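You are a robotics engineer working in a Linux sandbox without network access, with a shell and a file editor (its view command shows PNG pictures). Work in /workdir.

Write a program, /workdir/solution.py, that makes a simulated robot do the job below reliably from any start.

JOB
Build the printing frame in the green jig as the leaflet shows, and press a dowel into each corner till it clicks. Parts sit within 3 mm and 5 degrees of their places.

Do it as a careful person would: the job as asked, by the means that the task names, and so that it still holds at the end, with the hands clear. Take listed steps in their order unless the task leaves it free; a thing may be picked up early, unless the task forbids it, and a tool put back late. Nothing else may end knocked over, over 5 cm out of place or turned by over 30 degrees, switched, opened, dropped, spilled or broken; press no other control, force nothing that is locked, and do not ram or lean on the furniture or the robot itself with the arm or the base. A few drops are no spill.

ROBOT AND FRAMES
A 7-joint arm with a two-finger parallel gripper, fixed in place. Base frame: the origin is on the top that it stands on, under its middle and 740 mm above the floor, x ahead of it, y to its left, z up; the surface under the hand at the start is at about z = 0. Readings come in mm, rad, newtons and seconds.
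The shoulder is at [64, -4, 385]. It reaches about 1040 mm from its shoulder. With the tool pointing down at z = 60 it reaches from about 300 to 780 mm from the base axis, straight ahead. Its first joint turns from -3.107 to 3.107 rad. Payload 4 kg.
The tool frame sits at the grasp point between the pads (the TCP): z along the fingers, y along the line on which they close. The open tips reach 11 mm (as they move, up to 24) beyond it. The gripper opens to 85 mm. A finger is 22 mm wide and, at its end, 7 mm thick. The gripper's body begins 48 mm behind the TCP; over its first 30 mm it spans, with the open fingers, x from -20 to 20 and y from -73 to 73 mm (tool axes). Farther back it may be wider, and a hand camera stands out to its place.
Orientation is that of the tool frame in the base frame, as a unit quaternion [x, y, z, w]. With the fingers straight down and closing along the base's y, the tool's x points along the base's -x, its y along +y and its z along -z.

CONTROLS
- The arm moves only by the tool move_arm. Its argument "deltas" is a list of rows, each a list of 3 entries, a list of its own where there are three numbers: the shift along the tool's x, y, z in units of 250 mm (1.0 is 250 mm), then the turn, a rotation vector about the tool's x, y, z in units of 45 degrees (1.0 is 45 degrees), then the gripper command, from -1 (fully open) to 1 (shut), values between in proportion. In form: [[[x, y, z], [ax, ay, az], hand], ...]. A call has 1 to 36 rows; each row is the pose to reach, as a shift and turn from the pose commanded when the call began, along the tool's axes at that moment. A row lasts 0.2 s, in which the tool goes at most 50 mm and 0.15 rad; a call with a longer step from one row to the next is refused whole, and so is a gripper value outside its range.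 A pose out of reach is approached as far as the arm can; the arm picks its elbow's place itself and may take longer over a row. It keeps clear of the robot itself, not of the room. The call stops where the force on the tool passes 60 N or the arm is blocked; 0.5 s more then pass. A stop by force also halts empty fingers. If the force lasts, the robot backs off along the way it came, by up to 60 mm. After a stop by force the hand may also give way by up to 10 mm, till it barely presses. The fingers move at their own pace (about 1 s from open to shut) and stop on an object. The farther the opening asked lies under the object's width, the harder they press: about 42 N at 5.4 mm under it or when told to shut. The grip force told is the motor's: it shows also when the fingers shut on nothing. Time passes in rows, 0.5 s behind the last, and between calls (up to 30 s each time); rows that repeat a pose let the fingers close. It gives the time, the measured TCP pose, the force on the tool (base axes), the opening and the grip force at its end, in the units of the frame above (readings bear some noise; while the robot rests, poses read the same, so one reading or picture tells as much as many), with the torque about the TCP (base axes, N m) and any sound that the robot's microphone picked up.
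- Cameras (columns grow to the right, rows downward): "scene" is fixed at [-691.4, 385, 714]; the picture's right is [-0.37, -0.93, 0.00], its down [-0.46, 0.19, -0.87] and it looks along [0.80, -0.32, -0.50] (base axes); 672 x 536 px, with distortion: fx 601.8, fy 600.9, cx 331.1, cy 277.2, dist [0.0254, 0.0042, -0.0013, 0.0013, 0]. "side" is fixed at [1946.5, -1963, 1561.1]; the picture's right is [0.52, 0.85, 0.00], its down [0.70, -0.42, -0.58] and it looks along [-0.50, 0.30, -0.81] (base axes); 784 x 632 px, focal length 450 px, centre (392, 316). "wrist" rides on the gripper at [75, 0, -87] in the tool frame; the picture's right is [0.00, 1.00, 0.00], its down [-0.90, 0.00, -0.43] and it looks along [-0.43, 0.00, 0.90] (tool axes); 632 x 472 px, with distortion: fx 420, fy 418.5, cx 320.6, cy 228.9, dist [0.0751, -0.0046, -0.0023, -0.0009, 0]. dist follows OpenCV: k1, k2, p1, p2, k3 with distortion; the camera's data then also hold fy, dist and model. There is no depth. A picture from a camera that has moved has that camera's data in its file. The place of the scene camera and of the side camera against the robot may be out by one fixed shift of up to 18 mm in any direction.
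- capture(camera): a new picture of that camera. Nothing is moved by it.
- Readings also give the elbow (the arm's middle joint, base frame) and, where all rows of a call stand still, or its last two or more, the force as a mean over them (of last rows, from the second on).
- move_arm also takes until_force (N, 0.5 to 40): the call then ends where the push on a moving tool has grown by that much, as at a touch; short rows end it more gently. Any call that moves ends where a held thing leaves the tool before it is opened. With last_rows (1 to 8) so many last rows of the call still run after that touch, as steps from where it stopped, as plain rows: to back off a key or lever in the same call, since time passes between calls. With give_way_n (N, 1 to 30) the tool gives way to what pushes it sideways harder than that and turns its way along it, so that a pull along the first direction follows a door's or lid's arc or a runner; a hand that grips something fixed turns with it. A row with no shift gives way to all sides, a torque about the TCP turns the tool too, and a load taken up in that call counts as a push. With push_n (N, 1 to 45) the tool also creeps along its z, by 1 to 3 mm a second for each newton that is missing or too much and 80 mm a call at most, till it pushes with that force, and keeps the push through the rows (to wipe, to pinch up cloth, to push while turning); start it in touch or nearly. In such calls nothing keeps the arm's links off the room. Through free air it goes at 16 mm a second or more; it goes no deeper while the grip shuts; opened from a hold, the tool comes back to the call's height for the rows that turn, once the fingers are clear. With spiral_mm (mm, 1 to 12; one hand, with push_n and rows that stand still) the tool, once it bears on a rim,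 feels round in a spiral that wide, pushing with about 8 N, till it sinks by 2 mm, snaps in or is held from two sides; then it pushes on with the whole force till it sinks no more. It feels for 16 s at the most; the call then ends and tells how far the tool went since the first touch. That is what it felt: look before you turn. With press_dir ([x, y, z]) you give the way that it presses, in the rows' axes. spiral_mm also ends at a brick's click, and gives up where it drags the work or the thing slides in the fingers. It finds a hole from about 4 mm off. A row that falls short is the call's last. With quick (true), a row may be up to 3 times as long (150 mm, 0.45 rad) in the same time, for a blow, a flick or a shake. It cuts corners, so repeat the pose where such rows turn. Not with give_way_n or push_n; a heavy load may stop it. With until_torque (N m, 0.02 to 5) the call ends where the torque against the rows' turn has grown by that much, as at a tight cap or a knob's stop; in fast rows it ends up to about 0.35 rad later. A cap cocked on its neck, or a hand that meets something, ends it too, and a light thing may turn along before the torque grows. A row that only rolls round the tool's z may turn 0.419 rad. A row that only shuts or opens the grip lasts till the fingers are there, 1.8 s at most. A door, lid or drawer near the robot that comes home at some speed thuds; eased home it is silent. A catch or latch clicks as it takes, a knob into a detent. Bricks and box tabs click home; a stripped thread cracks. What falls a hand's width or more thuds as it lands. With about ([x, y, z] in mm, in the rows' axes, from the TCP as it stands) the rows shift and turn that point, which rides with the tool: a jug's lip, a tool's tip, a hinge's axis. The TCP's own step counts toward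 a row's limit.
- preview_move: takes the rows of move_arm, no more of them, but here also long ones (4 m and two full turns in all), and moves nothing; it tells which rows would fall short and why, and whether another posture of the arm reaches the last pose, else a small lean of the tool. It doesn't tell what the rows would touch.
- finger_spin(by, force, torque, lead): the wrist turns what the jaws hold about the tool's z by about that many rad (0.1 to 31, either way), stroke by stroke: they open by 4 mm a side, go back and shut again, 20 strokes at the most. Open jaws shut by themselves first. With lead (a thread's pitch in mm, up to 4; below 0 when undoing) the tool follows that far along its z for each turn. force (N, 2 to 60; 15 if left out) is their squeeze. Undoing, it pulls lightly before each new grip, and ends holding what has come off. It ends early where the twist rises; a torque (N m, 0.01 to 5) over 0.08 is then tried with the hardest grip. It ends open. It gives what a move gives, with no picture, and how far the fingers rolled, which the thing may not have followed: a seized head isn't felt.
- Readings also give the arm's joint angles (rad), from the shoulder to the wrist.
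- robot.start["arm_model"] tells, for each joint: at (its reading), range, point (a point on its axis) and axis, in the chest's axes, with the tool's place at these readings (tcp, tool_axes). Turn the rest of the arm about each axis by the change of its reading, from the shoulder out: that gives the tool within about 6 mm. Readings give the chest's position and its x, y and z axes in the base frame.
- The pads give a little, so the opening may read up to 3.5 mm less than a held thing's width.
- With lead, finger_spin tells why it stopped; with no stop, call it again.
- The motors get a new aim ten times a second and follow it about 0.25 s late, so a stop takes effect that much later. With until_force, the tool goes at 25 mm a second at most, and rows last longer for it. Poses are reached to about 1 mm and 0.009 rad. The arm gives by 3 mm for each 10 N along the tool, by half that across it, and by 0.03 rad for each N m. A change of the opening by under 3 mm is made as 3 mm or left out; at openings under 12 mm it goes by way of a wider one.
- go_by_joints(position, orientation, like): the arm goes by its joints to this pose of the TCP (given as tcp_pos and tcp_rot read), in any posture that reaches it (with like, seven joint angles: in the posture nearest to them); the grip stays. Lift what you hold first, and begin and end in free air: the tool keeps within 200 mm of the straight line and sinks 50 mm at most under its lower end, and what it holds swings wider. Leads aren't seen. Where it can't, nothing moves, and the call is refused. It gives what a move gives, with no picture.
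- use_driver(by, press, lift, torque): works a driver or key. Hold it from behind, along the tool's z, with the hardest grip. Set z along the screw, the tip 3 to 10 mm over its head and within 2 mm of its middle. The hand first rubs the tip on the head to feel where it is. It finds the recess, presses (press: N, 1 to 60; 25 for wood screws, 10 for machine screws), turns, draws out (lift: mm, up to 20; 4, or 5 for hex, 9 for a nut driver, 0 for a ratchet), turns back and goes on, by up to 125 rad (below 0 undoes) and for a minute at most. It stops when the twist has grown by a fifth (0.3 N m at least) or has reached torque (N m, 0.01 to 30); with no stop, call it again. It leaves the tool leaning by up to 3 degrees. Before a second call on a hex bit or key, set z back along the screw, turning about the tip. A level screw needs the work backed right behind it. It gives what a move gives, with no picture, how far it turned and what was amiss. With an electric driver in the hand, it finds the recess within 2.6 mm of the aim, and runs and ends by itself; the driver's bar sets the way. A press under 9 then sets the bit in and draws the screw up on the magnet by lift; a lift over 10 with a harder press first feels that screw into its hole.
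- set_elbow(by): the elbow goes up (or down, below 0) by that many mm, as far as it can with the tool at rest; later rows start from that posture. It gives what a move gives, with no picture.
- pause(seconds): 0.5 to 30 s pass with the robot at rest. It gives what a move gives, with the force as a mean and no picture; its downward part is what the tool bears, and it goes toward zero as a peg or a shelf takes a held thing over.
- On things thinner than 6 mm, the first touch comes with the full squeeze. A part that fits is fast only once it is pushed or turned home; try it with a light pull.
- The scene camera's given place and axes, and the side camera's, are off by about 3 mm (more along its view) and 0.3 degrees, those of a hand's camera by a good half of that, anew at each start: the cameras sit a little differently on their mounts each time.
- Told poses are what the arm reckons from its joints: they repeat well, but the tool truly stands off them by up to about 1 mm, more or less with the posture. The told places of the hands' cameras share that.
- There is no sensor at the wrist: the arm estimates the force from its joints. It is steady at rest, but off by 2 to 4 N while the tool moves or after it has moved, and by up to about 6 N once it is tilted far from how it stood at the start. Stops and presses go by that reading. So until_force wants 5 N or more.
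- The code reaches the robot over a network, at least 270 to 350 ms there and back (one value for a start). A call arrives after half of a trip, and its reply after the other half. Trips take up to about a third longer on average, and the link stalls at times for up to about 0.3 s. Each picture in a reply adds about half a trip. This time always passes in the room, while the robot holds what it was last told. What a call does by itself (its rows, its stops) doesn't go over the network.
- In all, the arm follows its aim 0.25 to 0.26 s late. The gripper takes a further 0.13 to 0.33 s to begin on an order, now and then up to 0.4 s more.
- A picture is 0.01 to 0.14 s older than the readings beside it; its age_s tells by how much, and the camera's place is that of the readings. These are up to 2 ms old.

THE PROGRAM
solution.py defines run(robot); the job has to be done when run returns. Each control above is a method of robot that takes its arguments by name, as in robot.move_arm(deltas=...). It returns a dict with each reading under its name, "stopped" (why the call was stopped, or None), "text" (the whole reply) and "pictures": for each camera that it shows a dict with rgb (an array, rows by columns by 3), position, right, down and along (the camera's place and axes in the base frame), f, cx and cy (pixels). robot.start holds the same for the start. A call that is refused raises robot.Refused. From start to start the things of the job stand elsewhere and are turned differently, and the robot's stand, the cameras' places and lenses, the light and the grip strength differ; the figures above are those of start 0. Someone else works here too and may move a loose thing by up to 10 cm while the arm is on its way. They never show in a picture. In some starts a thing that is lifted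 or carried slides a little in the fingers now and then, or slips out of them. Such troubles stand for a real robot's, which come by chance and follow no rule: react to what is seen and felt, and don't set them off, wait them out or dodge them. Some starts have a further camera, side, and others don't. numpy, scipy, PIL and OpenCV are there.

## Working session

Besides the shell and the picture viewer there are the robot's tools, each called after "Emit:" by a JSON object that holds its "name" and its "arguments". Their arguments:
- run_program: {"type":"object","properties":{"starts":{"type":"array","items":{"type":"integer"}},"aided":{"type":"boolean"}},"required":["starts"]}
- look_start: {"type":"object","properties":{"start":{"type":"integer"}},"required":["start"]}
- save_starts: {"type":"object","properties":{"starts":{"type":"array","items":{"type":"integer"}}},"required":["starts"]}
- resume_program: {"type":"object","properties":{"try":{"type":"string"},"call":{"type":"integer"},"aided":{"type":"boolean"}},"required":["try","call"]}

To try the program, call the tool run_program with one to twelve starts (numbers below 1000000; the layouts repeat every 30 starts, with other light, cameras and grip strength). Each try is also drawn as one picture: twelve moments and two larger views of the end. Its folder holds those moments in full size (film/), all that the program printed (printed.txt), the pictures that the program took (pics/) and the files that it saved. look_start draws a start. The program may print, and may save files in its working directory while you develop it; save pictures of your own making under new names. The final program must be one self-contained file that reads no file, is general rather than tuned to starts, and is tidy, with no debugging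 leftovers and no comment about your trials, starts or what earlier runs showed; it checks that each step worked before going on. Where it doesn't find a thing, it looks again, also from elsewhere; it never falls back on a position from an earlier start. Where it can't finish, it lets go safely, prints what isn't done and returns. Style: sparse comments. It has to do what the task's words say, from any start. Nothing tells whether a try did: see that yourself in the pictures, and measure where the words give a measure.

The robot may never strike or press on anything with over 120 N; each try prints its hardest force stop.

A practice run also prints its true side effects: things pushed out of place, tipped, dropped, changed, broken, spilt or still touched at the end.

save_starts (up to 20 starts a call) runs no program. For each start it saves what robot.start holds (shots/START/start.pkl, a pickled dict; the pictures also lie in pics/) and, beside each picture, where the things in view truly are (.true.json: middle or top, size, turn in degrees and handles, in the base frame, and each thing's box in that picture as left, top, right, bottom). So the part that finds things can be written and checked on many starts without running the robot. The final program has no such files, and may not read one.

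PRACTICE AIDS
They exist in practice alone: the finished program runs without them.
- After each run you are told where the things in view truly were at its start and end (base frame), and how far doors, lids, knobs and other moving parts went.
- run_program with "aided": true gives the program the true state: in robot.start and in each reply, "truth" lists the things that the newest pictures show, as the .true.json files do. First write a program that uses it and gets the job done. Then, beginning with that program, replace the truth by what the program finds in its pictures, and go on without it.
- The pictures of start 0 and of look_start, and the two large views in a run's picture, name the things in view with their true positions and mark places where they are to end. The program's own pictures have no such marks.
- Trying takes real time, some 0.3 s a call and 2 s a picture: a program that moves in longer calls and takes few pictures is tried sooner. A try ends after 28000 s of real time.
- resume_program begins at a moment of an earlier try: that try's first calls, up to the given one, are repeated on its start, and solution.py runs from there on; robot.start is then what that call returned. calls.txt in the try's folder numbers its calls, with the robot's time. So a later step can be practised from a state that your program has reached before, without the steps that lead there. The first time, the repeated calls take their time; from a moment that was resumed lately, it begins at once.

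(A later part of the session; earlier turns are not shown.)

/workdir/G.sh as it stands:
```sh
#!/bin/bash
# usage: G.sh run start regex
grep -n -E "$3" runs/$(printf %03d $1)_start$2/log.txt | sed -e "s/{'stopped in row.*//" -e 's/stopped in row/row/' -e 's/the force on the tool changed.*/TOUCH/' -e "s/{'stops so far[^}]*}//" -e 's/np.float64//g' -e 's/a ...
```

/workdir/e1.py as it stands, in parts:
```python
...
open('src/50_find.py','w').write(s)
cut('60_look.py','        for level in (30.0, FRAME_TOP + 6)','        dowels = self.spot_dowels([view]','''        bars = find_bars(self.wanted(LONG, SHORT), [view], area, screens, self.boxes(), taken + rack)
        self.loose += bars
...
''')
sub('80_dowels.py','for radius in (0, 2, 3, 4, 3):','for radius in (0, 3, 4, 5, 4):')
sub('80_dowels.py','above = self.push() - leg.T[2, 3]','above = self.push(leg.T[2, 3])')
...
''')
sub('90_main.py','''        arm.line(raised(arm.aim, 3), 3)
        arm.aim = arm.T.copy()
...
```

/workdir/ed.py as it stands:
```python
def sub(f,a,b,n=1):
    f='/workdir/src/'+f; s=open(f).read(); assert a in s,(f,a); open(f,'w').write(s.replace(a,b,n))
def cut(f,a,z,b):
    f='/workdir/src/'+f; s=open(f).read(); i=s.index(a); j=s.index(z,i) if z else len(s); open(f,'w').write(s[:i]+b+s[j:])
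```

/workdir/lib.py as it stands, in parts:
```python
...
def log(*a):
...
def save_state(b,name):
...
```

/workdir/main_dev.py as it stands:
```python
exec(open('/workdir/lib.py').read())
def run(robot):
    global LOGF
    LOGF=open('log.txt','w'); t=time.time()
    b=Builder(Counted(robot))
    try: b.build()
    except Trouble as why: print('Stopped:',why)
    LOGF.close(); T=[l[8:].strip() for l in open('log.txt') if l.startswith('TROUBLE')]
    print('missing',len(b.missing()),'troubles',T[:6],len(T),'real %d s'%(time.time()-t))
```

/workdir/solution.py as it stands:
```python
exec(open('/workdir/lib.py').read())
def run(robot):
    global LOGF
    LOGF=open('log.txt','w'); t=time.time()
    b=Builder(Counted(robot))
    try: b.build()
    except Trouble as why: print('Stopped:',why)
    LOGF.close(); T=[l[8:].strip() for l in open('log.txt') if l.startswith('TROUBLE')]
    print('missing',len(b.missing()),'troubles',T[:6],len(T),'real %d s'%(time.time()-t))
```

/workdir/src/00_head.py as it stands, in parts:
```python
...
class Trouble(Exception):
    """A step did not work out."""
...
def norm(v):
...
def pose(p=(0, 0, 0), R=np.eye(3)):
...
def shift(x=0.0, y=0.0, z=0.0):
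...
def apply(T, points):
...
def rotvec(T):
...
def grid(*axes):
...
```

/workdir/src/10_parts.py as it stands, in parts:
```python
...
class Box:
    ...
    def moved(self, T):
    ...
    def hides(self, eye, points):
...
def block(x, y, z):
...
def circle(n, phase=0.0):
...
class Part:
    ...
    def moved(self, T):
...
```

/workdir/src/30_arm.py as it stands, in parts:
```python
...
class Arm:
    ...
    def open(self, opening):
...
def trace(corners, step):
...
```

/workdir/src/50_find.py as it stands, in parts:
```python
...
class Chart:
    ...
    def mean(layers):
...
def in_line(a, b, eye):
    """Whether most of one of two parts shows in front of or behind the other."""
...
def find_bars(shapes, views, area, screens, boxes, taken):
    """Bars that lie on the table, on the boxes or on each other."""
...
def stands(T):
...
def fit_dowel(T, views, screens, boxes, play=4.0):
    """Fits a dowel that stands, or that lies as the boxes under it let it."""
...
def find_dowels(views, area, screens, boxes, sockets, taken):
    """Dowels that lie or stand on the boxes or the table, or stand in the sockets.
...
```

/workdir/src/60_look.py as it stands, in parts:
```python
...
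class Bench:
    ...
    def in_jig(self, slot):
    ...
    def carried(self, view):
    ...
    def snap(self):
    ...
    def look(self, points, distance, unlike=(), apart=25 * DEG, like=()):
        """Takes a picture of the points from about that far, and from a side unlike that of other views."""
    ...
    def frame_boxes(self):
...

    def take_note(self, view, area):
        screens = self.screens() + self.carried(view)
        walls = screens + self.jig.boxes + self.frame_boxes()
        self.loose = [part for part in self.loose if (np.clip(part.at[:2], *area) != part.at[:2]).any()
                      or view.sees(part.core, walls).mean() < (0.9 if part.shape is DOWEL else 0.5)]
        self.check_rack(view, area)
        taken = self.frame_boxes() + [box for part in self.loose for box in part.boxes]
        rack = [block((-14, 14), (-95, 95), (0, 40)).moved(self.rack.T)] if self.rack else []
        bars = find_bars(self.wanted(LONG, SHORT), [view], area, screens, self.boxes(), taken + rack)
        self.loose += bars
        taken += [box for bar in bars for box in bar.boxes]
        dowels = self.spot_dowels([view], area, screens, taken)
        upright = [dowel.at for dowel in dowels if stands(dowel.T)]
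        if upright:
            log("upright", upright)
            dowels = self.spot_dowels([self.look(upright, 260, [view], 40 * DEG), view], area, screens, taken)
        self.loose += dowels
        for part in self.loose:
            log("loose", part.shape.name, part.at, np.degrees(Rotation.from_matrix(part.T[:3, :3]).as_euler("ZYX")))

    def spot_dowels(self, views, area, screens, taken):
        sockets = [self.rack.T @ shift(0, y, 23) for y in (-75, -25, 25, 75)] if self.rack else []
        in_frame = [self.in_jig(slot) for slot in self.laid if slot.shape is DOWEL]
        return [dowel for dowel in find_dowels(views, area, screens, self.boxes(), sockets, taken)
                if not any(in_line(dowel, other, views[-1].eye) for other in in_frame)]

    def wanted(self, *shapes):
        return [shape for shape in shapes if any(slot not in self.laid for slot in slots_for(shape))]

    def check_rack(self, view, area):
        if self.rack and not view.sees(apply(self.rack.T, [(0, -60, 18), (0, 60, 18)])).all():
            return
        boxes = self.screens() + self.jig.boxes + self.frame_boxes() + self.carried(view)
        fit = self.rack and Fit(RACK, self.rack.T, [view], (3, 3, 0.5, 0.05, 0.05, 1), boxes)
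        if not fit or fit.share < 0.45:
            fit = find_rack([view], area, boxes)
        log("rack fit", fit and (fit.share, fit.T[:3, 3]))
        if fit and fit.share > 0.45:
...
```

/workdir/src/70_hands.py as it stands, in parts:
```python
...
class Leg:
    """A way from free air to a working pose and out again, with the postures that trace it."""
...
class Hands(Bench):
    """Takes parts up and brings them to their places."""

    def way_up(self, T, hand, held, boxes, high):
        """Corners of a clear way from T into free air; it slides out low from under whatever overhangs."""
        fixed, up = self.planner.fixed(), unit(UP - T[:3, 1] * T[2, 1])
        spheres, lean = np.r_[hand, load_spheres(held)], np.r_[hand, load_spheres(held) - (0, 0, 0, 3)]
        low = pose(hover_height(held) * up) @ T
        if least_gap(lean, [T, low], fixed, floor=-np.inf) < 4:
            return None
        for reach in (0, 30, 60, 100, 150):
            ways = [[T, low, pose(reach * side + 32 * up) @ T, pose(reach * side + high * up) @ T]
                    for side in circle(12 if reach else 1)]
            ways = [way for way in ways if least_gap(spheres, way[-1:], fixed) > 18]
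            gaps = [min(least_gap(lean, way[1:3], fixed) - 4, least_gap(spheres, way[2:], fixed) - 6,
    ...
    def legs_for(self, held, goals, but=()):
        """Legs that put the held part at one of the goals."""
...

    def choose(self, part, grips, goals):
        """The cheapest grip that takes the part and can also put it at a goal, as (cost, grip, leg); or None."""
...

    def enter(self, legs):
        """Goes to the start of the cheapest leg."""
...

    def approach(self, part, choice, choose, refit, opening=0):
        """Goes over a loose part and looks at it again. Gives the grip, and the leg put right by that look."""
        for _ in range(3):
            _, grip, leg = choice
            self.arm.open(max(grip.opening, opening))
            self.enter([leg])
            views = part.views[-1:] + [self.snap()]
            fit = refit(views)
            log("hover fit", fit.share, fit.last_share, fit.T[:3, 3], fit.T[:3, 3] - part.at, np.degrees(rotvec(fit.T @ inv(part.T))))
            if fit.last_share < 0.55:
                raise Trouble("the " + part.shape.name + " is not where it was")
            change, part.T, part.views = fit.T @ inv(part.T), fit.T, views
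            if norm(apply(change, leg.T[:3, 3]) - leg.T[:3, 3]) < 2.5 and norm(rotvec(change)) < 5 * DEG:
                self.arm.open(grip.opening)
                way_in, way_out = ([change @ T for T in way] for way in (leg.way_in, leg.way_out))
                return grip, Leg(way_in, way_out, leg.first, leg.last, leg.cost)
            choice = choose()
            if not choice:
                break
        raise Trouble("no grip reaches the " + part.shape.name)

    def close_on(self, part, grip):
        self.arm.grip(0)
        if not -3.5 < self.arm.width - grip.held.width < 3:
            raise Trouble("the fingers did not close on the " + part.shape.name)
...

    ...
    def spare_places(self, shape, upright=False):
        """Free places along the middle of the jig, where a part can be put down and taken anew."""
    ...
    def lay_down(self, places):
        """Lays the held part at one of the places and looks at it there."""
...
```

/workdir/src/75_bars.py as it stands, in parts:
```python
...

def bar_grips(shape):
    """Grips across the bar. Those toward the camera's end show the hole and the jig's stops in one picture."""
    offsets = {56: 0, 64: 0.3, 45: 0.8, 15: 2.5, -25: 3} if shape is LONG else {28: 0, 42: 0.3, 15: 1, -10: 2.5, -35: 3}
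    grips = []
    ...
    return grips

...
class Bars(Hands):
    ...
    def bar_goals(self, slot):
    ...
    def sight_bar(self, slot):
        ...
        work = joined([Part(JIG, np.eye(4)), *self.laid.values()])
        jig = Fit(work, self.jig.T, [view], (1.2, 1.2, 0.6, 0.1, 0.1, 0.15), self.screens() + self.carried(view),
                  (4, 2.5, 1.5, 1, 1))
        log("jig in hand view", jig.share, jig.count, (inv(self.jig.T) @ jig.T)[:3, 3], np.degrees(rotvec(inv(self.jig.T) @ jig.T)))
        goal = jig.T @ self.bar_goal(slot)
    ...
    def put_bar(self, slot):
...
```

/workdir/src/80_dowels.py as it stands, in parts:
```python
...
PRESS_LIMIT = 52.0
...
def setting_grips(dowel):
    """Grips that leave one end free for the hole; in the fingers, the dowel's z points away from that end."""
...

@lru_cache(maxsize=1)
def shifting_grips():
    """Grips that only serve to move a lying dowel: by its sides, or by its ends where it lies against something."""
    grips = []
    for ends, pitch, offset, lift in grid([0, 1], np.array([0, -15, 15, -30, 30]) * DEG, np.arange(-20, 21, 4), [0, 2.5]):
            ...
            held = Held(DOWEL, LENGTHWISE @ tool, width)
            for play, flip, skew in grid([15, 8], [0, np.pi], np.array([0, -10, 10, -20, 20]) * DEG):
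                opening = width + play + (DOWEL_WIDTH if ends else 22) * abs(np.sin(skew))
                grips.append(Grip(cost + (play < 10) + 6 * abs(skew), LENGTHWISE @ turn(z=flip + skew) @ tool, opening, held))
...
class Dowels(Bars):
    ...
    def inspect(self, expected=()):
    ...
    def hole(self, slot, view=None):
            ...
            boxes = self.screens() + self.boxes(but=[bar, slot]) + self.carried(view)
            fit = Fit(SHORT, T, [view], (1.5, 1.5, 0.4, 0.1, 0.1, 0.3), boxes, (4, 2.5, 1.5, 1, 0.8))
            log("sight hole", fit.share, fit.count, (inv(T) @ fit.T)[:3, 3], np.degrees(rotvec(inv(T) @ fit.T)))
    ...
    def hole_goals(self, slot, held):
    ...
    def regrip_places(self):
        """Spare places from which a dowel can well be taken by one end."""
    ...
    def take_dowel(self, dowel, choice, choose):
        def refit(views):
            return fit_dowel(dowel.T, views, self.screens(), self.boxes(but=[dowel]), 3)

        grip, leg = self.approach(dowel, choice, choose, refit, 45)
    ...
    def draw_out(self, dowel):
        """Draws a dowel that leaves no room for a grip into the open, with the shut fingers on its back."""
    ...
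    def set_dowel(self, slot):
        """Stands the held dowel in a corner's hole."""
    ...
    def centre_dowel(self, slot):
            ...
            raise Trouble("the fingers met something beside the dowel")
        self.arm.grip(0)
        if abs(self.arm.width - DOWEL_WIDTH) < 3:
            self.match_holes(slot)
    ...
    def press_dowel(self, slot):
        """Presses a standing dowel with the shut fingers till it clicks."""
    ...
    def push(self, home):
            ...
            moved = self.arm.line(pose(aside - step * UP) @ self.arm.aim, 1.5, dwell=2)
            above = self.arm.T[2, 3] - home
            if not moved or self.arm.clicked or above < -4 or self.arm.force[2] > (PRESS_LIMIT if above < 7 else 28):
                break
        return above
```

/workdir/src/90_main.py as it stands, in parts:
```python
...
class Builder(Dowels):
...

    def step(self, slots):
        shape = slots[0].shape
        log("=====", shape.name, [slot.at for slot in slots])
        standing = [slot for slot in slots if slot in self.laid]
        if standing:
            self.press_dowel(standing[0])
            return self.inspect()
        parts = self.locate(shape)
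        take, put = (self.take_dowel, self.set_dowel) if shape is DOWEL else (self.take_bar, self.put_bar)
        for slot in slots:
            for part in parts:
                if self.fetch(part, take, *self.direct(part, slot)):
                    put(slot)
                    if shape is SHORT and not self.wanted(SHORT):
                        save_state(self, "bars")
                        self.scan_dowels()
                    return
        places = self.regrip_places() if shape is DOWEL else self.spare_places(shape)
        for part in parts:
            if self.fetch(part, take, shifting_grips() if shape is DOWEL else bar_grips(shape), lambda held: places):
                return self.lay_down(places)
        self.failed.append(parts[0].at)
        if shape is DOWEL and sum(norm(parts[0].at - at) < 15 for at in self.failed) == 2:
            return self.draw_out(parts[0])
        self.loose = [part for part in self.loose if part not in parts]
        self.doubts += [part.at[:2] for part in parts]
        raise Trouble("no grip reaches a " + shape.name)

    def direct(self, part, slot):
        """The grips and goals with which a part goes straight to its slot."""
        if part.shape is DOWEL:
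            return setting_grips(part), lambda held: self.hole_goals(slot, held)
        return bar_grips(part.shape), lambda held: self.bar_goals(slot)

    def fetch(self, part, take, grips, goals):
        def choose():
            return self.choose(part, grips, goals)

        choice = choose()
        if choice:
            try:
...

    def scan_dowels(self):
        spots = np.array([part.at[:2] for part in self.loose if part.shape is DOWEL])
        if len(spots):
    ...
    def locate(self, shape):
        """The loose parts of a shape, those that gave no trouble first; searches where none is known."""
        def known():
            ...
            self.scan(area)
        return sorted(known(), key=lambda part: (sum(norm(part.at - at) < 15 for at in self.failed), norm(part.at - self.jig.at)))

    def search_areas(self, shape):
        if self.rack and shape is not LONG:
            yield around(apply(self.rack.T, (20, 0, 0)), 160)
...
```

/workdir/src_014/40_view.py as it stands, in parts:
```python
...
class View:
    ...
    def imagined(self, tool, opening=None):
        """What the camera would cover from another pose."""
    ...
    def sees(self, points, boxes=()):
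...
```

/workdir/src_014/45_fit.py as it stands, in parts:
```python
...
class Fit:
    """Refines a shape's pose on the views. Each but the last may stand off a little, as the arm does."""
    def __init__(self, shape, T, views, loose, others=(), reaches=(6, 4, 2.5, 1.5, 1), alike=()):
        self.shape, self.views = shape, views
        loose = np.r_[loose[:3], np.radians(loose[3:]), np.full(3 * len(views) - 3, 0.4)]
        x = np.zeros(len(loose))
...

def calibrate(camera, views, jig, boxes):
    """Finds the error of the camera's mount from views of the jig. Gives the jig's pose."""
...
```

View /workdir/v/a.png

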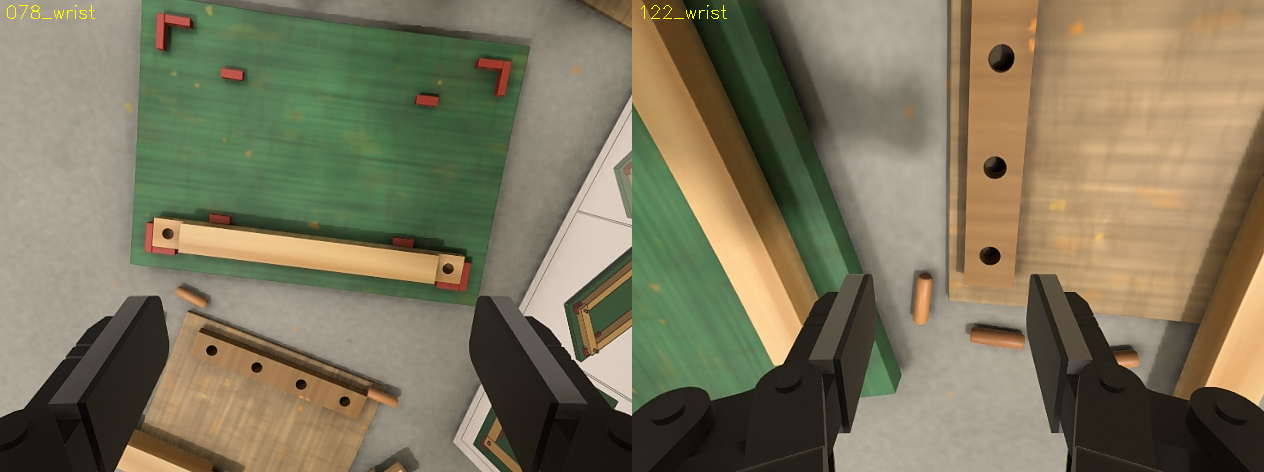

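```bash
cd /workdir; cat > e2.py <<'EOF'
from ed import *
# stock taking
cut('60_look.py','    def take_note(self','    def wanted(self','''    def take_note(self, view, area):
        screens = self.screens() + self.carried(view)
        walls = screens + self.jig.boxes + self.frame_boxes()
        self.loose = [part for part in self.loose if (np.clip(part.at[:2], *area) != part.at[:2]).any()
                      or view.sees(part.core, walls).mean() < (0.9 if part.shape is DOWEL else 0.5)]
        self.check_rack(view, area)
        self.loose += self.spot_bars(view, area, screens)
        dowels = self.spot_dowels([view], area, screens)
        upright = [dowel.at for dowel in dowels if stands(dowel.T)]
        if upright:
            log("upright", upright)
            dowels = self.spot_dowels([self.look(upright, 260, [view], 40 * DEG), view], area, screens)
        self.loose = dowels + [part for part in self.loose if part.shape is not DOWEL
                               or not any(in_line(part, new, view.eye) or norm(part.at - new.at) < 9 for new in dowels)]
        for part in self.loose:
            log("loose", part.shape.name, part.at, np.degrees(Rotation.from_matrix(part.T[:3, :3]).as_euler("ZYX")))

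    def loose_dowels(self):
        return [part for part in self.loose if part.shape is DOWEL]

    def taken(self):
        """The room that bars and the frame's dowels take up."""
        return self.frame_boxes() + [box for part in self.loose if part.shape is not DOWEL for box in part.boxes]

    def spot_bars(self, view, area, screens):
        """The rack's rail, with its holes, can look like a bar; so none is believed in line with it."""
        rail = [block((-14, 14), (-95, 95), (0, 26)).moved(self.rack.T)] if self.rack else []
        bars = find_bars(self.wanted(LONG, SHORT), [view], area, screens, self.boxes(), self.taken() + rail)
        return [bar for bar in bars if all(box.hides(view.eye, 2 * bar.core - view.eye).mean() < 0.8 for box in rail)]

    def spot_dowels(self, views, area, screens):
        sockets = [self.rack.T @ shift(0, y, 23) for y in (-75, -25, 25, 75)] if self.rack else []
        in_frame = [self.in_jig(slot) for slot in self.laid if slot.shape is DOWEL]
        dowels = find_dowels(views, area, screens, self.boxes(but=self.loose_dowels()), sockets, self.taken())
        return [dowel for dowel in dowels if not any(in_line(dowel, other, views[-1].eye) for other in in_frame)]

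''')
sub('45_fit.py','np.full(3 * len(views) - 3, 0.4)','np.full(3 * len(views) - 3, 0.8)')
sub('45_fit.py','def calibrate(','''def refind(shape, T, views, loose, others, good):
    """Fits a shape that has hardly moved; where that is poor, also from some mm to each side."""
    fits = [Fit(shape, T, views, loose, others, (4, 2.5, 1.5, 1, 0.8))]
    if fits[0].share < good:
        fits += [Fit(shape, pose(4 * side) @ T, views, loose, others, (4, 2.5, 1.5, 1, 0.8)) for side in circle(8)]
    return max(fits, key=lambda fit: fit.share + 0.05 * (fit is fits[0]))


def calibrate(''')
sub('80_dowels.py','fit = Fit(SHORT, T, [view], (1.5, 1.5, 0.4, 0.1, 0.1, 0.3), boxes, (4, 2.5, 1.5, 1, 0.8))','fit = refind(SHORT, T, [view], (1.5, 1.5, 0.4, 0.1, 0.1, 0.3), boxes, 0.65)')
sub('75_bars.py','''        jig = Fit(work, self.jig.T, [view], (1.2, 1.2, 0.6, 0.1, 0.1, 0.15), self.screens() + self.carried(view),
                  (4, 2.5, 1.5, 1, 1))
''','''        jig = refind(work, self.jig.T, [view], (1.2, 1.2, 0.6, 0.1, 0.1, 0.15), self.screens() + self.carried(view), 0.5)
''')
sub('80_dowels.py','''            return fit_dowel(dowel.T, views, self.screens(), self.boxes(but=[dowel]), 3)
''','''            others = [box for other in self.loose_dowels() if other is not dowel for box in other.boxes]
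            return fit_dowel(dowel.T, views, self.screens() + others, self.boxes(but=self.loose_dowels()), 3.5)
''')
sub('80_dowels.py','''            for play, flip, skew in grid([15, 8], [0, np.pi], np.array([0, -10, 10, -20, 20]) * DEG):
''','''            for play, flip, skew in grid([15, 8], [0, np.pi], np.array([0, -10, 10, -20, 20][:3 if ends else 5]) * DEG):
''')
sub('80_dowels.py','''            above = self.arm.T[2, 3] - home
            if not moved or self.arm.clicked or above < -4 or self.arm.force[2] > (PRESS_LIMIT if above < 7 else 28):
''','''            above = self.arm.T[2, 3] - home
            limit = 16 if self.arm.clicked else PRESS_LIMIT if above < 7 else 28
            if not moved or above < -4 or self.arm.force[2] > limit:
''')
sub('70_hands.py','''        self.arm.grip(0)
        if not -3.5''','''        self.arm.grip(grip.held.width - 8 if grip.held.width > 20 else 0)
        if not -3.5''')
cut('70_hands.py','    def choose(self','    def enter(self','''    def hidden(self, part, leg):
        """Whether other things hide the part from the start of a leg."""
        eye, boxes = self.view.imagined(leg.way_in[0]).eye, self.screens() + self.boxes(but=[part])
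        return np.any([box.hides(eye, part.core) for box in boxes], 0).mean() > 0.5

    def choose(self, part, grips, goals):
        """The cheapest grip that takes the part and can also put it at a goal, as (cost, grip, leg); or None."""
        def price(grip):
            T = part.T @ grip.tool
            return grip.cost + 1.5 * sum(norm(T[:3, 3] - F[:3, 3]) < 20 and np.trace(T[:3, :3] @ F[:3, :3].T) > 2.8
                                         for F in self.failed_grips)

        boxes, best, known = self.boxes(but=[part]), None, {}
        for own, grip in sorted(((price(grip), grip) for grip in grips), key=lambda priced: priced[0]):
            if best and own > best[0] - 1.2:
                break
            key = grip.held.T.round(2).tobytes()
            if known.get(key) == []:
                continue
            pick = self.leg(part.T @ grip.tool, (grip.opening, None), (grip.held.width, grip.held), boxes)
            if not pick:
                continue
            if key not in known:
                known[key] = self.legs_for(grip.held, goals(grip.held), [part])
            if known[key]:
                first, cost = (np.concatenate([getattr(leg, name) for leg in known[key]]) for name in ("first", "cost"))
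                pick.cost += (cost + 0.3 * np.abs(pick.last[:, None] - first).max(2)).min(1)
                total = own + pick.cost.min() + 2.5 * self.hidden(part, pick)
                if not best or total < best[0]:
                    best = total, grip, pick
        log("choose", part.at, best and (round(best[0], 1), round(best[1].cost, 1), best[1].held.width, best[1].opening, best[1].held.T[:3, 3], best[2].T[:3, 2], len(known)))
        return best

''')
sub('70_hands.py','''    """Takes parts up and brings them to their places."""
''','''    """Takes parts up and brings them to their places."""

    def __init__(self, robot):
        super().__init__(robot)
        self.last_grip, self.failed_grips = None, []
''')
cut('70_hands.py','    def approach(self','    def close_on(','''    def approach(self, part, choice, choose, refit, opening=0):
        """Goes over a loose part and looks at it again. Gives the grip, and the leg put right by that look."""
        for _ in range(3):
            _, grip, leg = choice
            self.last_grip, change = leg.T, np.eye(4)
            self.arm.open(max(grip.opening, opening))
            self.enter([leg])
            if not self.hidden(part, leg):
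                views = part.views[-1:] + [self.snap()]
                fit = refit(views)
                log("hover fit", fit.share, fit.last_share, fit.T[:3, 3], fit.T[:3, 3] - part.at, np.degrees(rotvec(fit.T @ inv(part.T))))
                if fit.last_share < 0.55:
                    raise Trouble("the " + part.shape.name + " is not where it was")
                change, part.T, part.views = fit.T @ inv(part.T), fit.T, views
            if norm(apply(change, leg.T[:3, 3]) - leg.T[:3, 3]) < 2.5 and norm(rotvec(change)) < 5 * DEG:
                self.arm.open(grip.opening)
                way_in, way_out = ([change @ T for T in way] for way in (leg.way_in, leg.way_out))
                return grip, Leg(way_in, way_out, leg.first, leg.last, leg.cost)
            choice = choose()
            if not choice:
                break
        raise Trouble("no grip reaches the " + part.shape.name)

''')
cut('90_main.py','    def step(self','    def scan_dowels(','''    def step(self, slots):
        shape = slots[0].shape
        log("=====", shape.name, [slot.at for slot in slots])
        standing = [slot for slot in slots if slot in self.laid]
        if standing:
            self.press_dowel(standing[0])
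            return self.inspect()
        parts = self.locate(shape)
        for slot in slots:
            if shape is DOWEL and self.fetch(parts, setting_grips, lambda held: self.hole_goals(slot, held)):
                return self.set_dowel(slot)
            if shape is not DOWEL and self.fetch(parts, bar_grips, lambda held: self.bar_goals(slot)):
                self.put_bar(slot)
                if not self.wanted(SHORT):
                    save_state(self, "bars")
                    self.scan_dowels()
                return
        places = self.regrip_places() if shape is DOWEL else self.spare_places(shape)
        if self.fetch(parts, shifting_grips if shape is DOWEL else bar_grips, lambda held: places):
            return self.lay_down(places)
        part = min(parts, key=self.failures)
        self.failed.append(part.at)
        if shape is DOWEL and self.failures(part) > 1:
            return self.draw_out(part)
        self.loose = [other for other in self.loose if other not in parts]
        self.doubts += [other.at[:2] for other in parts]
        raise Trouble("no grip reaches a " + shape.name)

    def failures(self, part):
        return sum(norm(part.at - at) < 15 for at in self.failed)

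    def fetch(self, parts, grips, goals):
        """Takes up the part that is easiest to take and bring to one of the goals; False where none can be."""
        def choose(part):
            return self.choose(part, grips(part), goals)

        choices = [(choice, part) for choice, part in zip(map(choose, parts), parts) if choice]
        if not choices:
            return False
        choice, part = min(choices, key=lambda c: c[0][0] + self.failures(c[1]) + norm(c[1].at - self.jig.at) / 200)
        try:
            (self.take_dowel if part.shape is DOWEL else self.take_bar)(part, choice, lambda: choose(part))
        except Trouble:
            self.failed.append(part.at)
            self.failed_grips.append(self.last_grip)
            self.doubts.append(part.at[:2])
            raise
        return True

''')
sub('90_main.py','spots = np.array([part.at[:2] for part in self.loose if part.shape is DOWEL])','spots = np.array([part.at[:2] for part in self.loose_dowels()])')
sub('90_main.py','''        """The loose parts of a shape, those that gave no trouble first; searches where none is known."""''','''        """The loose parts of a shape; searches where none is known."""''')
cut('90_main.py','        return sorted(known(), key','\n    def search_areas','        return known()\n')
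cut('75_bars.py','def bar_grips(shape):','    """Grips across','def bar_grips(bar):\n')
sub('75_bars.py','''    offsets = {56''','''    shape = bar.shape
    offsets = {56''')
sub('80_dowels.py','''@lru_cache(maxsize=1)
def shifting_grips():
    """Grips that only serve to move a lying dowel: by its sides, or by its ends where it lies against something."""
''','''def shifting_grips(dowel):
    return setting_grips(dowel) if stands(dowel.T) else lying_grips()


@lru_cache(maxsize=1)
def lying_grips():
    """Grips that only serve to move a lying dowel: by its sides, or by its ends where it lies against something."""
''')
EOF
python3 e2.py; python3 -c "exec(open('lib.py').read())"; grep -n "arm.opening == 0" src/*.py; grep -n "bar_grips\|shifting_grips" src/*.py
```

```text
src/90_main.py:122:            if arm.opening == 0:
src/75_bars.py:9:def bar_grips(bar):
src/80_dowels.py:30:def shifting_grips(dowel):
src/90_main.py:47:            if shape is not DOWEL and self.fetch(parts, bar_grips, lambda held: self.bar_goals(slot)):
src/90_main.py:54:        if self.fetch(parts, shifting_grips if shape is DOWEL else bar_grips, lambda held: places):
```

```bash
cd /workdir; python3 - <<'EOF'
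from ed import *
sub('90_main.py','            if arm.opening == 0:','            if arm.opening < max(arm.width - 1, 1):')
EOF
cp main_dev.py solution.py
```

```text
(no output)
```

Emit:
{"name": "run_program", "arguments": {"starts": [36,44,49,51,52,53,54,55,56,57]}}

```text
start 36: the program ran to its end; ended at 1977 s after 804 calls; force stops 1, the hardest at 61 N; side effects: none; picture: runs/025_start36/film.png
truly, at the start (base frame, mm): frame jig middle [325.0, 290.0, 16.0], turned 0.0 degrees; long frame bar middle [-12.0, 417.0, 18.0], turned -69.0 degrees; short frame bar middle [609.0, 315.0, 18.0], turned 94.0 degrees; long frame bar middle [84.0, 322.0, 18.0], turned 90.0 degrees; short frame bar middle [692.0, 301.0, 18.0], turned 88.0 degrees; beech dowel middle [578.0, 176.0, 5.0], turned -83.0 degrees; beech dowel middle [524.0, 257.0, 8.0], turned 117.0 degrees; beech dowel middle [522.0, 283.0, 5.0], turned -171.0 degrees; beech dowel middle [543.0, 389.0, 11.0], turned -5.0 degrees; frame leaflet middle [379.0, 582.0, 133.0], turned -5.0 degrees; dowel board middle [629.0, 303.0, 9.0], turned -2.0 degrees
truly, at the end (base frame, mm): frame jig middle [325.0, 290.0, 16.0], turned 0.0 degrees; long frame bar middle [324.0, 377.0, 33.0], turned -180.0 degrees; short frame bar middle [189.0, 291.0, 33.0], turned 90.0 degrees; long frame bar middle [325.0, 205.0, 33.0], turned 0.0 degrees; short frame bar middle [461.0, 291.0, 33.0], turned 90.0 degrees; beech dowel middle [188.0, 377.0, 41.0], turned 11.0 degrees; beech dowel middle [460.0, 377.0, 40.0], turned 81.0 degrees; beech dowel middle [461.0, 205.0, 41.0], turned -99.0 degrees; beech dowel middle [189.0, 205.0, 41.0], turned 30.0 degrees; frame leaflet middle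 [379.0, 582.0, 133.0], turned -5.0 degrees; long bar board middle [51.0, 322.0, 3.0], turned 0.0 degrees; dowel board middle [630.0, 304.0, 9.0], turned -2.0 degrees
missing 0 troubles ['the fingers did not close on the dowel', 'no grip reaches a dowel', 'no grip reaches a dowel', 'the fingers did not close on the dowel', 'no grip reaches a dowel', 'the fingers did not close on the dowel'] 6 real 1789 s

start 44: the program ran to its end; ended at 789 s after 379 calls; force stops 0; side effects: none; picture: runs/025_start44/film.png
truly, at the start (base frame, mm): frame jig middle [325.0, 290.0, 16.0], turned 0.0 degrees; long frame bar middle [-22.0, 359.0, 18.0], turned 91.0 degrees; short frame bar middle [636.0, 300.0, 18.0], turned 84.0 degrees; long frame bar middle [44.0, 360.0, 18.0], turned 91.0 degrees; short frame bar middle [704.0, 311.0, 18.0], turned 83.0 degrees; beech dowel middle [531.0, 314.0, 5.0], turned 173.0 degrees; beech dowel middle [510.0, 382.0, 5.0], turned 163.0 degrees; beech dowel middle [603.0, 328.0, 11.0], turned -56.0 degrees; beech dowel middle [556.0, 409.0, 11.0], turned -87.0 degrees; frame leaflet middle [420.0, 580.0, 133.0], turned 1.0 degrees; long bar board middle [11.0, 359.0, 3.0], turned 1.0 degrees; dowel board middle [635.0, 301.0, 9.0], turned -6.0 degrees
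truly, at the end (base frame, mm): frame jig middle [325.0, 290.0, 16.0], turned 0.0 degrees; long frame bar middle [326.0, 377.0, 33.0], turned 0.0 degrees; short frame bar middle [190.0, 291.0, 33.0], turned 90.0 degrees; long frame bar middle [326.0, 205.0, 33.0], turned 0.0 degrees; short frame bar middle [462.0, 291.0, 33.0], turned 90.0 degrees; beech dowel middle [190.0, 377.0, 41.0], turned -54.0 degrees; beech dowel middle [462.0, 377.0, 41.0], turned -162.0 degrees; beech dowel middle [462.0, 205.0, 41.0], turned 99.0 degrees; beech dowel middle [190.0, 205.0, 41.0], turned -31.0 degrees; frame leaflet middle [420.0, 580.0, 133.0], turned 1.0 degrees; dowel board middle [635.0, 300.0, 9.0], turned -6.0 degrees
missing 0 troubles [] 0 real 849 s

start 49: the program ran to its end; ended at 871 s after 397 calls; force stops 0; side effects: none; picture: runs/025_start49/film.png
truly, at the start (base frame, mm): frame jig middle [298.0, 214.0, 16.0], turned -86.0 degrees; long frame bar middle [-53.0, 334.0, 18.0], turned 83.0 degrees; short frame bar middle [595.0, 400.0, 18.0], turned 164.0 degrees; long frame bar middle [13.0, 326.0, 18.0], turned 83.0 degrees; short frame bar middle [667.0, 191.0, 12.0], turned -103.0 degrees; beech dowel middle [666.0, 337.0, 11.0], turned -142.0 degrees; beech dowel middle [485.0, 307.0, 9.0], turned 140.0 degrees; beech dowel middle [598.0, 245.0, 11.0], turned -159.0 degrees; beech dowel middle [488.0, 205.0, 11.0], turned 45.0 degrees; frame leaflet middle [359.0, 566.0, 133.0], turned 2.0 degrees; long bar board middle [-20.0, 330.0, 3.0], turned -7.0 degrees; dowel board middle [582.0, 294.0, 9.0], turned -12.0 degrees
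truly, at the end (base frame, mm): frame jig middle [298.0, 214.0, 16.0], turned -86.0 degrees; long frame bar middle [212.0, 209.0, 33.0], turned 94.0 degrees; short frame bar middle [307.0, 79.0, 33.0], turned -176.0 degrees; long frame bar middle [384.0, 220.0, 33.0], turned 94.0 degrees; short frame bar middle [289.0, 351.0, 33.0], turned 4.0 degrees; beech dowel middle [221.0, 73.0, 41.0], turned 35.0 degrees; beech dowel middle [375.0, 356.0, 41.0], turned 149.0 degrees; beech dowel middle [392.0, 84.0, 41.0], turned 122.0 degrees; beech dowel middle [203.0, 345.0, 41.0], turned -14.0 degrees; dowel board middle [583.0, 293.0, 9.0], turned -12.0 degrees; frame leaflet middle [359.0, 566.0, 133.0], turned 2.0 degrees
missing 0 troubles ['the dowel is not where it was', 'the dowel is not where it was'] 2 real 909 s

start 51: the program ran to its end; ended at 723 s after 342 calls; force stops 0; side effects: none; picture: runs/025_start51/film.png
truly, at the start (base frame, mm): frame jig middle [346.0, 211.0, 16.0], turned 77.0 degrees; long frame bar middle [6.0, 351.0, 18.0], turned 87.0 degrees; short frame bar middle [657.0, 325.0, 18.0], turned 106.0 degrees; long frame bar middle [72.0, 348.0, 18.0], turned 87.0 degrees; short frame bar middle [710.0, 406.0, 18.0], turned 118.0 degrees; beech dowel middle [532.0, 161.0, 5.0], turned 19.0 degrees; beech dowel middle [603.0, 393.0, 11.0], turned 34.0 degrees; beech dowel middle [529.0, 221.0, 5.0], turned 176.0 degrees; beech dowel middle [626.0, 297.0, 11.0], turned 25.0 degrees; dowel board middle [656.0, 325.0, 9.0], turned 16.0 degrees; frame leaflet middle [359.0, 587.0, 133.0], turned -3.0 degrees
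truly, at the end (base frame, mm): frame jig middle [346.0, 211.0, 16.0], turned 77.0 degrees; long frame bar middle [263.0, 230.0, 33.0], turned 77.0 degrees; short frame bar middle [317.0, 79.0, 33.0], turned 167.0 degrees; long frame bar middle [431.0, 193.0, 33.0], turned 78.0 degrees; short frame bar middle [376.0, 344.0, 33.0], turned 168.0 degrees; beech dowel middle [233.0, 97.0, 41.0], turned 79.0 degrees; beech dowel middle [401.0, 60.0, 41.0], turned 63.0 degrees; beech dowel middle [292.0, 363.0, 40.0], turned 125.0 degrees; dowel board middle [656.0, 324.0, 9.0], turned 16.0 degrees; frame leaflet middle [359.0, 587.0, 133.0], turned -3.0 degrees; long bar board middle [39.0, 350.0, 3.0], turned -3.0 degrees
truly, parts that move: brown mailer left inner wall turns from 90 (shut) to 0 (open) degrees: 0 at the start, 0 to 0 on the way, 0 at the end; brown mailer left outer wall turns from 90 (shut) to 0 (open) degrees: -0 at the start, -0 to -0 on the way, -0 at the end; brown mailer left front ear turns from 90 (shut) to 0 (open) degrees: -0 at the start, -0 to -0 on the way, -0 at the end; brown mailer front wall turns from 90 (shut) to 0 (open) degrees: 0 at the start, 0 to 0 on the way, 0 at the end; brown mailer right front ear turns from 90 (shut) to 0 (open) degrees: -0 at the start, -0 to -0 on the way, -0 at the end; brown mailer right outer wall turns from 90 (shut) to 0 (open) degrees: -0 at the start, -0 to -0 on the way, -0 at the end; brown mailer right inner wall turns from 90 (shut) to 0 (open) degrees: 0 at the start, 0 to 0 on the way, 0 at the end
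missing 0 troubles [] 0 real 783 s

start 52: the program ran to its end; ended at 802 s after 378 calls; force stops 0; side effects: none; picture: runs/025_start52/film.png
truly, at the start (base frame, mm): frame jig middle [375.0, 290.0, 16.0], turned 0.0 degrees; long frame bar middle [46.0, 360.0, 18.0], turned 83.0 degrees; short frame bar middle [690.0, 172.0, 18.0], turned -104.0 degrees; long frame bar middle [111.0, 353.0, 18.0], turned 83.0 degrees; short frame bar middle [769.0, 277.0, 18.0], turned 86.0 degrees; beech dowel middle [615.0, 239.0, 11.0], turned -172.0 degrees; beech dowel middle [702.0, 306.0, 11.0], turned 34.0 degrees; beech dowel middle [703.0, 409.0, 8.0], turned 43.0 degrees; beech dowel middle [610.0, 373.0, 8.0], turned 116.0 degrees; frame leaflet middle [406.0, 569.0, 133.0], turned 4.0 degrees; dowel board middle [706.0, 281.0, 9.0], turned -4.0 degrees
truly, at the end (base frame, mm): frame jig middle [375.0, 290.0, 16.0], turned 0.0 degrees; long frame bar middle [376.0, 377.0, 33.0], turned 0.0 degrees; short frame bar middle [240.0, 291.0, 33.0], turned -90.0 degrees; long frame bar middle [376.0, 204.0, 33.0], turned 0.0 degrees; short frame bar middle [512.0, 291.0, 33.0], turned 90.0 degrees; beech dowel middle [512.0, 205.0, 41.0], turned 82.0 degrees; beech dowel middle [240.0, 204.0, 41.0], turned 32.0 degrees; beech dowel middle [512.0, 377.0, 41.0], turned -174.0 degrees; beech dowel middle [240.0, 377.0, 41.0], turned -127.0 degrees; frame leaflet middle [406.0, 569.0, 133.0], turned 4.0 degrees; long bar board middle [78.0, 356.0, 3.0], turned -7.0 degrees
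truly, parts that move: brown mailer left inner wall turns from 90 (shut) to 0 (open) degrees: 0 at the start, 0 to 0 on the way, 0 at the end; brown mailer left outer wall turns from 90 (shut) to 0 (open) degrees: -0 at the start, -0 to -0 on the way, -0 at the end; brown mailer left lid wing turns from 90 (shut) to 0 (open) degrees: 0 at the start, 0 to 0 on the way, 0 at the end; brown mailer left front ear turns from 90 (shut) to 0 (open) degrees: -0 at the start, -0 to -0 on the way, -0 at the end; brown mailer front wall turns from 90 (shut) to 0 (open) degrees: 0 at the start, 0 to 0 on the way, 0 at the end; brown mailer right front ear turns from 90 (shut) to 0 (open) degrees: -0 at the start, -0 to -0 on the way, -0 at the end; brown mailer back wall turns from 90 (shut) to 0 (open) degrees: -0 at the start, -0 to -0 on the way, -0 at the end; brown mailer lid turns from 90 (shut) to 0 (open) degrees: -0 at the start, -0 to -0 on the way, -0 at the end
missing 0 troubles ['no grip reaches a dowel'] 1 real 861 s

start 53: the program ran to its end; ended at 1113 s after 438 calls; force stops 0; side effects: none; picture: runs/025_start53/film.png
truly, at the start (base frame, mm): frame jig middle [25.0, 435.0, 16.0], turned 45.0 degrees; long frame bar middle [-309.0, 273.0, 18.0], turned 158.0 degrees; short frame bar middle [259.0, 637.0, 18.0], turned 130.0 degrees; long frame bar middle [-174.0, 287.0, 18.0], turned 139.0 degrees; short frame bar middle [316.0, 697.0, 18.0], turned -36.0 degrees; beech dowel middle [200.0, 544.0, 5.0], turned -153.0 degrees; beech dowel middle [273.0, 566.0, 11.0], turned 94.0 degrees; beech dowel middle [181.0, 668.0, 11.0], turned 28.0 degrees; beech dowel middle [237.0, 606.0, 11.0], turned -9.0 degrees; frame leaflet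 middle [-97.0, 745.0, 133.0], turned 45.0 degrees; dowel board middle [258.0, 636.0, 9.0], turned 40.0 degrees; long bar board middle [-196.0, 263.0, 3.0], turned 49.0 degrees
truly, at the end (base frame, mm): frame jig middle [25.0, 435.0, 16.0], turned 45.0 degrees; long frame bar middle [-36.0, 497.0, 33.0], turned 45.0 degrees; short frame bar middle [-71.0, 339.0, 33.0], turned -45.0 degrees; long frame bar middle [86.0, 375.0, 33.0], turned 45.0 degrees; short frame bar middle [121.0, 532.0, 33.0], turned -45.0 degrees; beech dowel middle [-132.0, 400.0, 41.0], turned 99.0 degrees; beech dowel middle [-10.0, 279.0, 41.0], turned 59.0 degrees; beech dowel middle [182.0, 471.0, 41.0], turned 126.0 degrees; beech dowel middle [60.0, 593.0, 40.0], turned -59.0 degrees; long bar board middle [-196.0, 263.0, 3.0], turned 49.0 degrees; frame leaflet middle [-97.0, 745.0, 133.0], turned 45.0 degrees; dowel board middle [258.0, 636.0, 9.0], turned 40.0 degrees
truly, parts that move: brown mailer left front ear turns from 90 (shut) to 0 (open) degrees: -0 at the start, -0 to -0 on the way, -0 at the end; brown mailer front wall turns from 90 (shut) to 0 (open) degrees: 0 at the start, 0 to 0 on the way, 0 at the end; brown mailer right front ear turns from 90 (shut) to 0 (open) degrees: -0 at the start, -0 to -0 on the way, -0 at the end
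missing 0 troubles ['there is no way for the arm', 'there is no way for the arm', 'the short bar is not where it was', 'the short bar is not where it was'] 4 real 1864 s

start 54: the program ran to its end; ended at 127 s after 53 calls; force stops 0; side effects: fr long1 is still touched; picture: runs/025_start54/film.png
truly, at the start (base frame, mm): frame jig middle [506.0, -95.0, 16.0], turned -45.0 degrees; long frame bar middle [304.0, 165.0, 18.0], turned 37.0 degrees; short frame bar middle [707.0, -318.0, 18.0], turned 42.0 degrees; long frame bar middle [344.0, 113.0, 18.0], turned 37.0 degrees; short frame bar middle [748.0, -364.0, 18.0], turned 42.0 degrees; beech dowel middle [681.0, -296.0, 11.0], turned -28.0 degrees; beech dowel middle [614.0, -259.0, 5.0], turned 134.0 degrees; beech dowel middle [751.0, -200.0, 11.0], turned -164.0 degrees; frame leaflet middle [724.0, 47.0, 133.0], turned -48.0 degrees; dowel board middle [706.0, -318.0, 9.0], turned -48.0 degrees; long bar board middle [324.0, 139.0, 3.0], turned -53.0 degrees
truly, at the end (base frame, mm): frame jig middle [506.0, -95.0, 16.0], turned -45.0 degrees; long frame bar middle [304.0, 165.0, 18.0], turned 37.0 degrees; short frame bar middle [707.0, -318.0, 18.0], turned 42.0 degrees; long frame bar middle [343.0, 113.0, 128.0], turned 37.0 degrees; short frame bar middle [748.0, -364.0, 18.0], turned 42.0 degrees; long bar board middle [324.0, 139.0, 3.0], turned -53.0 degrees; frame leaflet middle [724.0, 47.0, 133.0], turned -48.0 degrees
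Stopped: there is no place to put the long bar down
missing 8 troubles ['the long bar cannot be laid in this grip', 'there is no place to put the long bar down', 'there is no place to put the long bar down', 'there is no place to put the long bar down', 'there is no place to put the long bar down', 'there is no place to put the long bar down'] 11 real 165 s

start 55: the program ran to its end; ended at 826 s after 378 calls; force stops 1, the hardest at 61 N; side effects: none; picture: runs/025_start55/film.png
truly, at the start (base frame, mm): frame jig middle [375.0, 290.0, 16.0], turned 0.0 degrees; long frame bar middle [41.0, 356.0, 18.0], turned 89.0 degrees; short frame bar middle [684.0, 256.0, 18.0], turned 84.0 degrees; long frame bar middle [107.0, 355.0, 18.0], turned 89.0 degrees; short frame bar middle [746.0, 249.0, 18.0], turned 84.0 degrees; beech dowel middle [581.0, 232.0, 5.0], turned 158.0 degrees; beech dowel middle [568.0, 327.0, 5.0], turned -14.0 degrees; beech dowel middle [656.0, 312.0, 11.0], turned 27.0 degrees; beech dowel middle [650.0, 353.0, 11.0], turned -16.0 degrees; frame leaflet middle [401.0, 588.0, 133.0], turned 1.0 degrees; long bar board middle [74.0, 356.0, 3.0], turned -1.0 degrees
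truly, at the end (base frame, mm): frame jig middle [375.0, 290.0, 16.0], turned 0.0 degrees; long frame bar middle [376.0, 377.0, 33.0], turned 0.0 degrees; short frame bar middle [240.0, 291.0, 33.0], turned 90.0 degrees; long frame bar middle [376.0, 205.0, 33.0], turned 0.0 degrees; short frame bar middle [512.0, 291.0, 33.0], turned 90.0 degrees; beech dowel middle [512.0, 376.0, 40.0], turned -52.0 degrees; beech dowel middle [240.0, 377.0, 41.0], turned 152.0 degrees; beech dowel middle [240.0, 204.0, 41.0], turned 59.0 degrees; beech dowel middle [512.0, 205.0, 41.0], turned 100.0 degrees; frame leaflet middle [464.0, 579.0, 133.0], turned 1.0 degrees; dowel board middle [684.0, 259.0, 9.0], turned -6.0 degrees; long bar board middle [74.0, 356.0, 3.0], turned -1.0 degrees
missing 0 troubles [] 0 real 887 s

start 56: the program ran to its end; ended at 693 s after 331 calls; force stops 0; side effects: none; picture: runs/025_start56/film.png
truly, at the start (base frame, mm): frame jig middle [382.0, 260.0, 16.0], turned -91.0 degrees; long frame bar middle [22.0, 323.0, 18.0], turned 89.0 degrees; short frame bar middle [626.0, 285.0, 18.0], turned 90.0 degrees; long frame bar middle [88.0, 322.0, 18.0], turned 89.0 degrees; short frame bar middle [688.0, 285.0, 18.0], turned 90.0 degrees; beech dowel middle [585.0, 223.0, 11.0], turned -20.0 degrees; beech dowel middle [545.0, 120.0, 5.0], turned 73.0 degrees; beech dowel middle [539.0, 411.0, 5.0], turned 87.0 degrees; beech dowel middle [568.0, 399.0, 11.0], turned 8.0 degrees; dowel board middle [625.0, 285.0, 9.0], turned 0.0 degrees; frame leaflet middle [372.0, 571.0, 133.0], turned 2.0 degrees
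truly, at the end (base frame, mm): frame jig middle [382.0, 260.0, 16.0], turned -91.0 degrees; long frame bar middle [468.0, 258.0, 33.0], turned -91.0 degrees; short frame bar middle [380.0, 124.0, 33.0], turned -1.0 degrees; long frame bar middle [296.0, 261.0, 33.0], turned 89.0 degrees; short frame bar middle [384.0, 395.0, 33.0], turned 179.0 degrees; beech dowel middle [298.0, 396.0, 40.0], turned 147.0 degrees; beech dowel middle [466.0, 122.0, 41.0], turned 82.0 degrees; beech dowel middle [470.0, 394.0, 41.0], turned -31.0 degrees; beech dowel middle [294.0, 125.0, 41.0], turned 59.0 degrees; dowel board middle [625.0, 285.0, 9.0], turned 0.0 degrees; frame leaflet middle [372.0, 571.0, 133.0], turned 2.0 degrees
missing 0 troubles ['no grip reaches the dowel'] 1 real 746 s

start 57: the program ran to its end; ended at 758 s after 353 calls; force stops 0; side effects: none; picture: runs/025_start57/film.png
truly, at the start (base frame, mm): frame jig middle [384.0, 112.0, 16.0], turned 79.0 degrees; long frame bar middle [31.0, 360.0, 16.0], turned 89.0 degrees; short frame bar middle [681.0, 210.0, 18.0], turned 94.0 degrees; long frame bar middle [145.0, 371.0, 18.0], turned -93.0 degrees; short frame bar middle [743.0, 214.0, 18.0], turned 94.0 degrees; beech dowel middle [651.0, 161.0, 11.0], turned 56.0 degrees; beech dowel middle [594.0, 208.0, 11.0], turned 6.0 degrees; beech dowel middle [626.0, 306.0, 11.0], turned 45.0 degrees; beech dowel middle [712.0, 359.0, 5.0], turned -69.0 degrees; frame leaflet middle [430.0, 486.0, 133.0], turned 3.0 degrees; dowel board middle [680.0, 210.0, 9.0], turned 4.0 degrees
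truly, at the end (base frame, mm): frame jig middle [384.0, 112.0, 16.0], turned 79.0 degrees; long frame bar middle [300.0, 128.0, 33.0], turned 80.0 degrees; short frame bar middle [360.0, -22.0, 33.0], turned -10.0 degrees; long frame bar middle [469.0, 96.0, 33.0], turned -100.0 degrees; short frame bar middle [409.0, 246.0, 33.0], turned 170.0 degrees; beech dowel middle [494.0, 230.0, 41.0], turned 129.0 degrees; beech dowel middle [324.0, 261.0, 41.0], turned 8.0 degrees; beech dowel middle [275.0, -6.0, 41.0], turned 56.0 degrees; beech dowel middle [445.0, -37.0, 41.0], turned -107.0 degrees; dowel board middle [680.0, 210.0, 9.0], turned 4.0 degrees; frame leaflet middle [430.0, 486.0, 133.0], turned 3.0 degrees; long bar board middle [110.0, 273.0, 3.0], turned 1.0 degrees
missing 0 troubles [] 0 real 823 s
```

```bash
cd /workdir; ls runs | tail -12; ./G.sh 25 54 "." | grep -v sift | awk '/=====/{f=1} f' | head -40
```

```text
024_start45
024_start47
025_start36
025_start44
025_start49
025_start51
025_start52
025_start53
025_start54
025_start55
025_start56
025_start57
574:===== long bar [([0. , -86. , 32.9]), ([0. , 86. , 32.9])]
575:choose [302.92 162.67 17.93] ((0.7), (0.0), 28.0, (46.0), ([-56. , 0. , 20.84]), ([-0., 0., -1.]), 1)
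576:choose [342.83 110.07 18.18] ((0.7), (0.0), 28.0, (46.0), ([-56. , 0. , 20.84]), ([-0., 0., -1.]), 1)
577: . 95.10 [644.9 -328.6 271.7] [0.26 0.11 -0.96] F [1.3 1.2 -0.2] w 46.40 
578: . 98.20 [587. 22.4 195.9] [0.03 0.19 -0.98] F [3.3 0. -0.3] w 46.40 
579: . 101.10 [387.5 143.2 119.1] [-0. 0. -1.] F [1.3 0.8 -0.4] w 46.40 
580:VIEW 11 [387.71 143.1 118.83] axis [-0. 0. -1.] w 46.40
581:hover fit 0.89 1.00 [342.7 113.07 17.71] [-0.13 3. -0.46] [-0.19 0.21 0.04]
582:choose [342.7 113.07 17.71] ((0.7), (0.0), 28.0, (46.0), ([-56. , 0. , 20.84]), ([-0., -0., -1.]), 1)
583: . 103.20 [387.7 147.1 118.] [-0. -0. -1.] F [0.4 1. -0.2] w 46.40 
584:VIEW 12 [387.56 146.68 117.98] axis [-0. 0. -1.] w 46.40
585:hover fit 1.00 1.00 [342.59 113.09 17.84] [-0.11 0.03 0.13] [-0.04 -0.01 -0.01]
586: . 105.30 [386.7 146.5 70.] [-0.01 -0. -1.] F [1.6 1. -0.3] w 46.40 
587: . 107.00 [387.1 147.3 54.9] [-0.01 -0. -1.] F [0.2 0.4 0.4] w 46.40 
588: . 108.70 [386.8 146.9 38.7] [-0.01 -0. -1.] F [1.1 0.5 0.4] w 46.40 
589: . 111.00 [386.9 147. 39.] [-0. -0. -1.] F [1.1 0.7 -0.2] w 28.10 
590: . 113.50 [387. 147.1 119.2] [-0. -0. -1.] F [0.7 2.2 -1.8] w 28.10 
591:VIEW 13 [387.05 146.83 118.58] axis [-0. -0. -1.] w 28.10
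592:gauge 0.84 38 [0.93 1.94 24.6] [0.65 0.59 15.59] [7.14 3.47 0.3]
593:TROUBLE the long bar cannot be laid in this grip
594: . 115.90 [387. 147.2 122.3] [-0. -0. -1.] F [1.2 1.8 -1.8] w 28.10 
595:TROUBLE there is no place to put the long bar down
596: . 117.20 [387.1 147. 125.5] [-0. -0. -1.] F [1.3 2.5 -2.7] w 28.10 
597:TROUBLE there is no place to put the long bar down
598: . 118.50 [387.1 147. 128.7] [-0. -0. -1.] F [1.4 2.5 -3.] w 28.10 
599:TROUBLE there is no place to put the long bar down
600: . 119.80 [387. 146.6 131.6] [-0. -0. -1.] F [1.1 1.2 -2.8] w 28.10 
601:TROUBLE there is no place to put the long bar down
602: . 120.90 [386.8 146.9 134.3] [-0. -0. -1.] F [1.1 1.1 -2.5] w 28.10 
603:TROUBLE there is no place to put the long bar down
604: . 122.00 [387. 146.6 137.2] [-0. -0. -1.] F [0.8 0. -2.4] w 28.10 
605:TROUBLE there is no place to put the long bar down
606: . 123.00 [386.9 146.4 140.2] [-0. -0. -1.] F [0.7 0.3 -2.9] w 28.10 
607:TROUBLE there is no place to put the long bar down
608: . 124.30 [386.9 146.3 143.1] [-0. -0. -1.] F [1.4 0.6 -2.8] w 28.10 
609:TROUBLE there is no place to put the long bar down
610: . 125.40 [386.8 146.5 146.1] [-0. -0. -1.] F [2. 0.2 -2.9] w 28.10 
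611:TROUBLE there is no place to put the long bar down
612: . 126.60 [386.5 146.2 148.9] [-0. -0. -1.] F [1.2 -0.2 -2.5] w 28.10 
613:TROUBLE there is no place to put the long bar down
```

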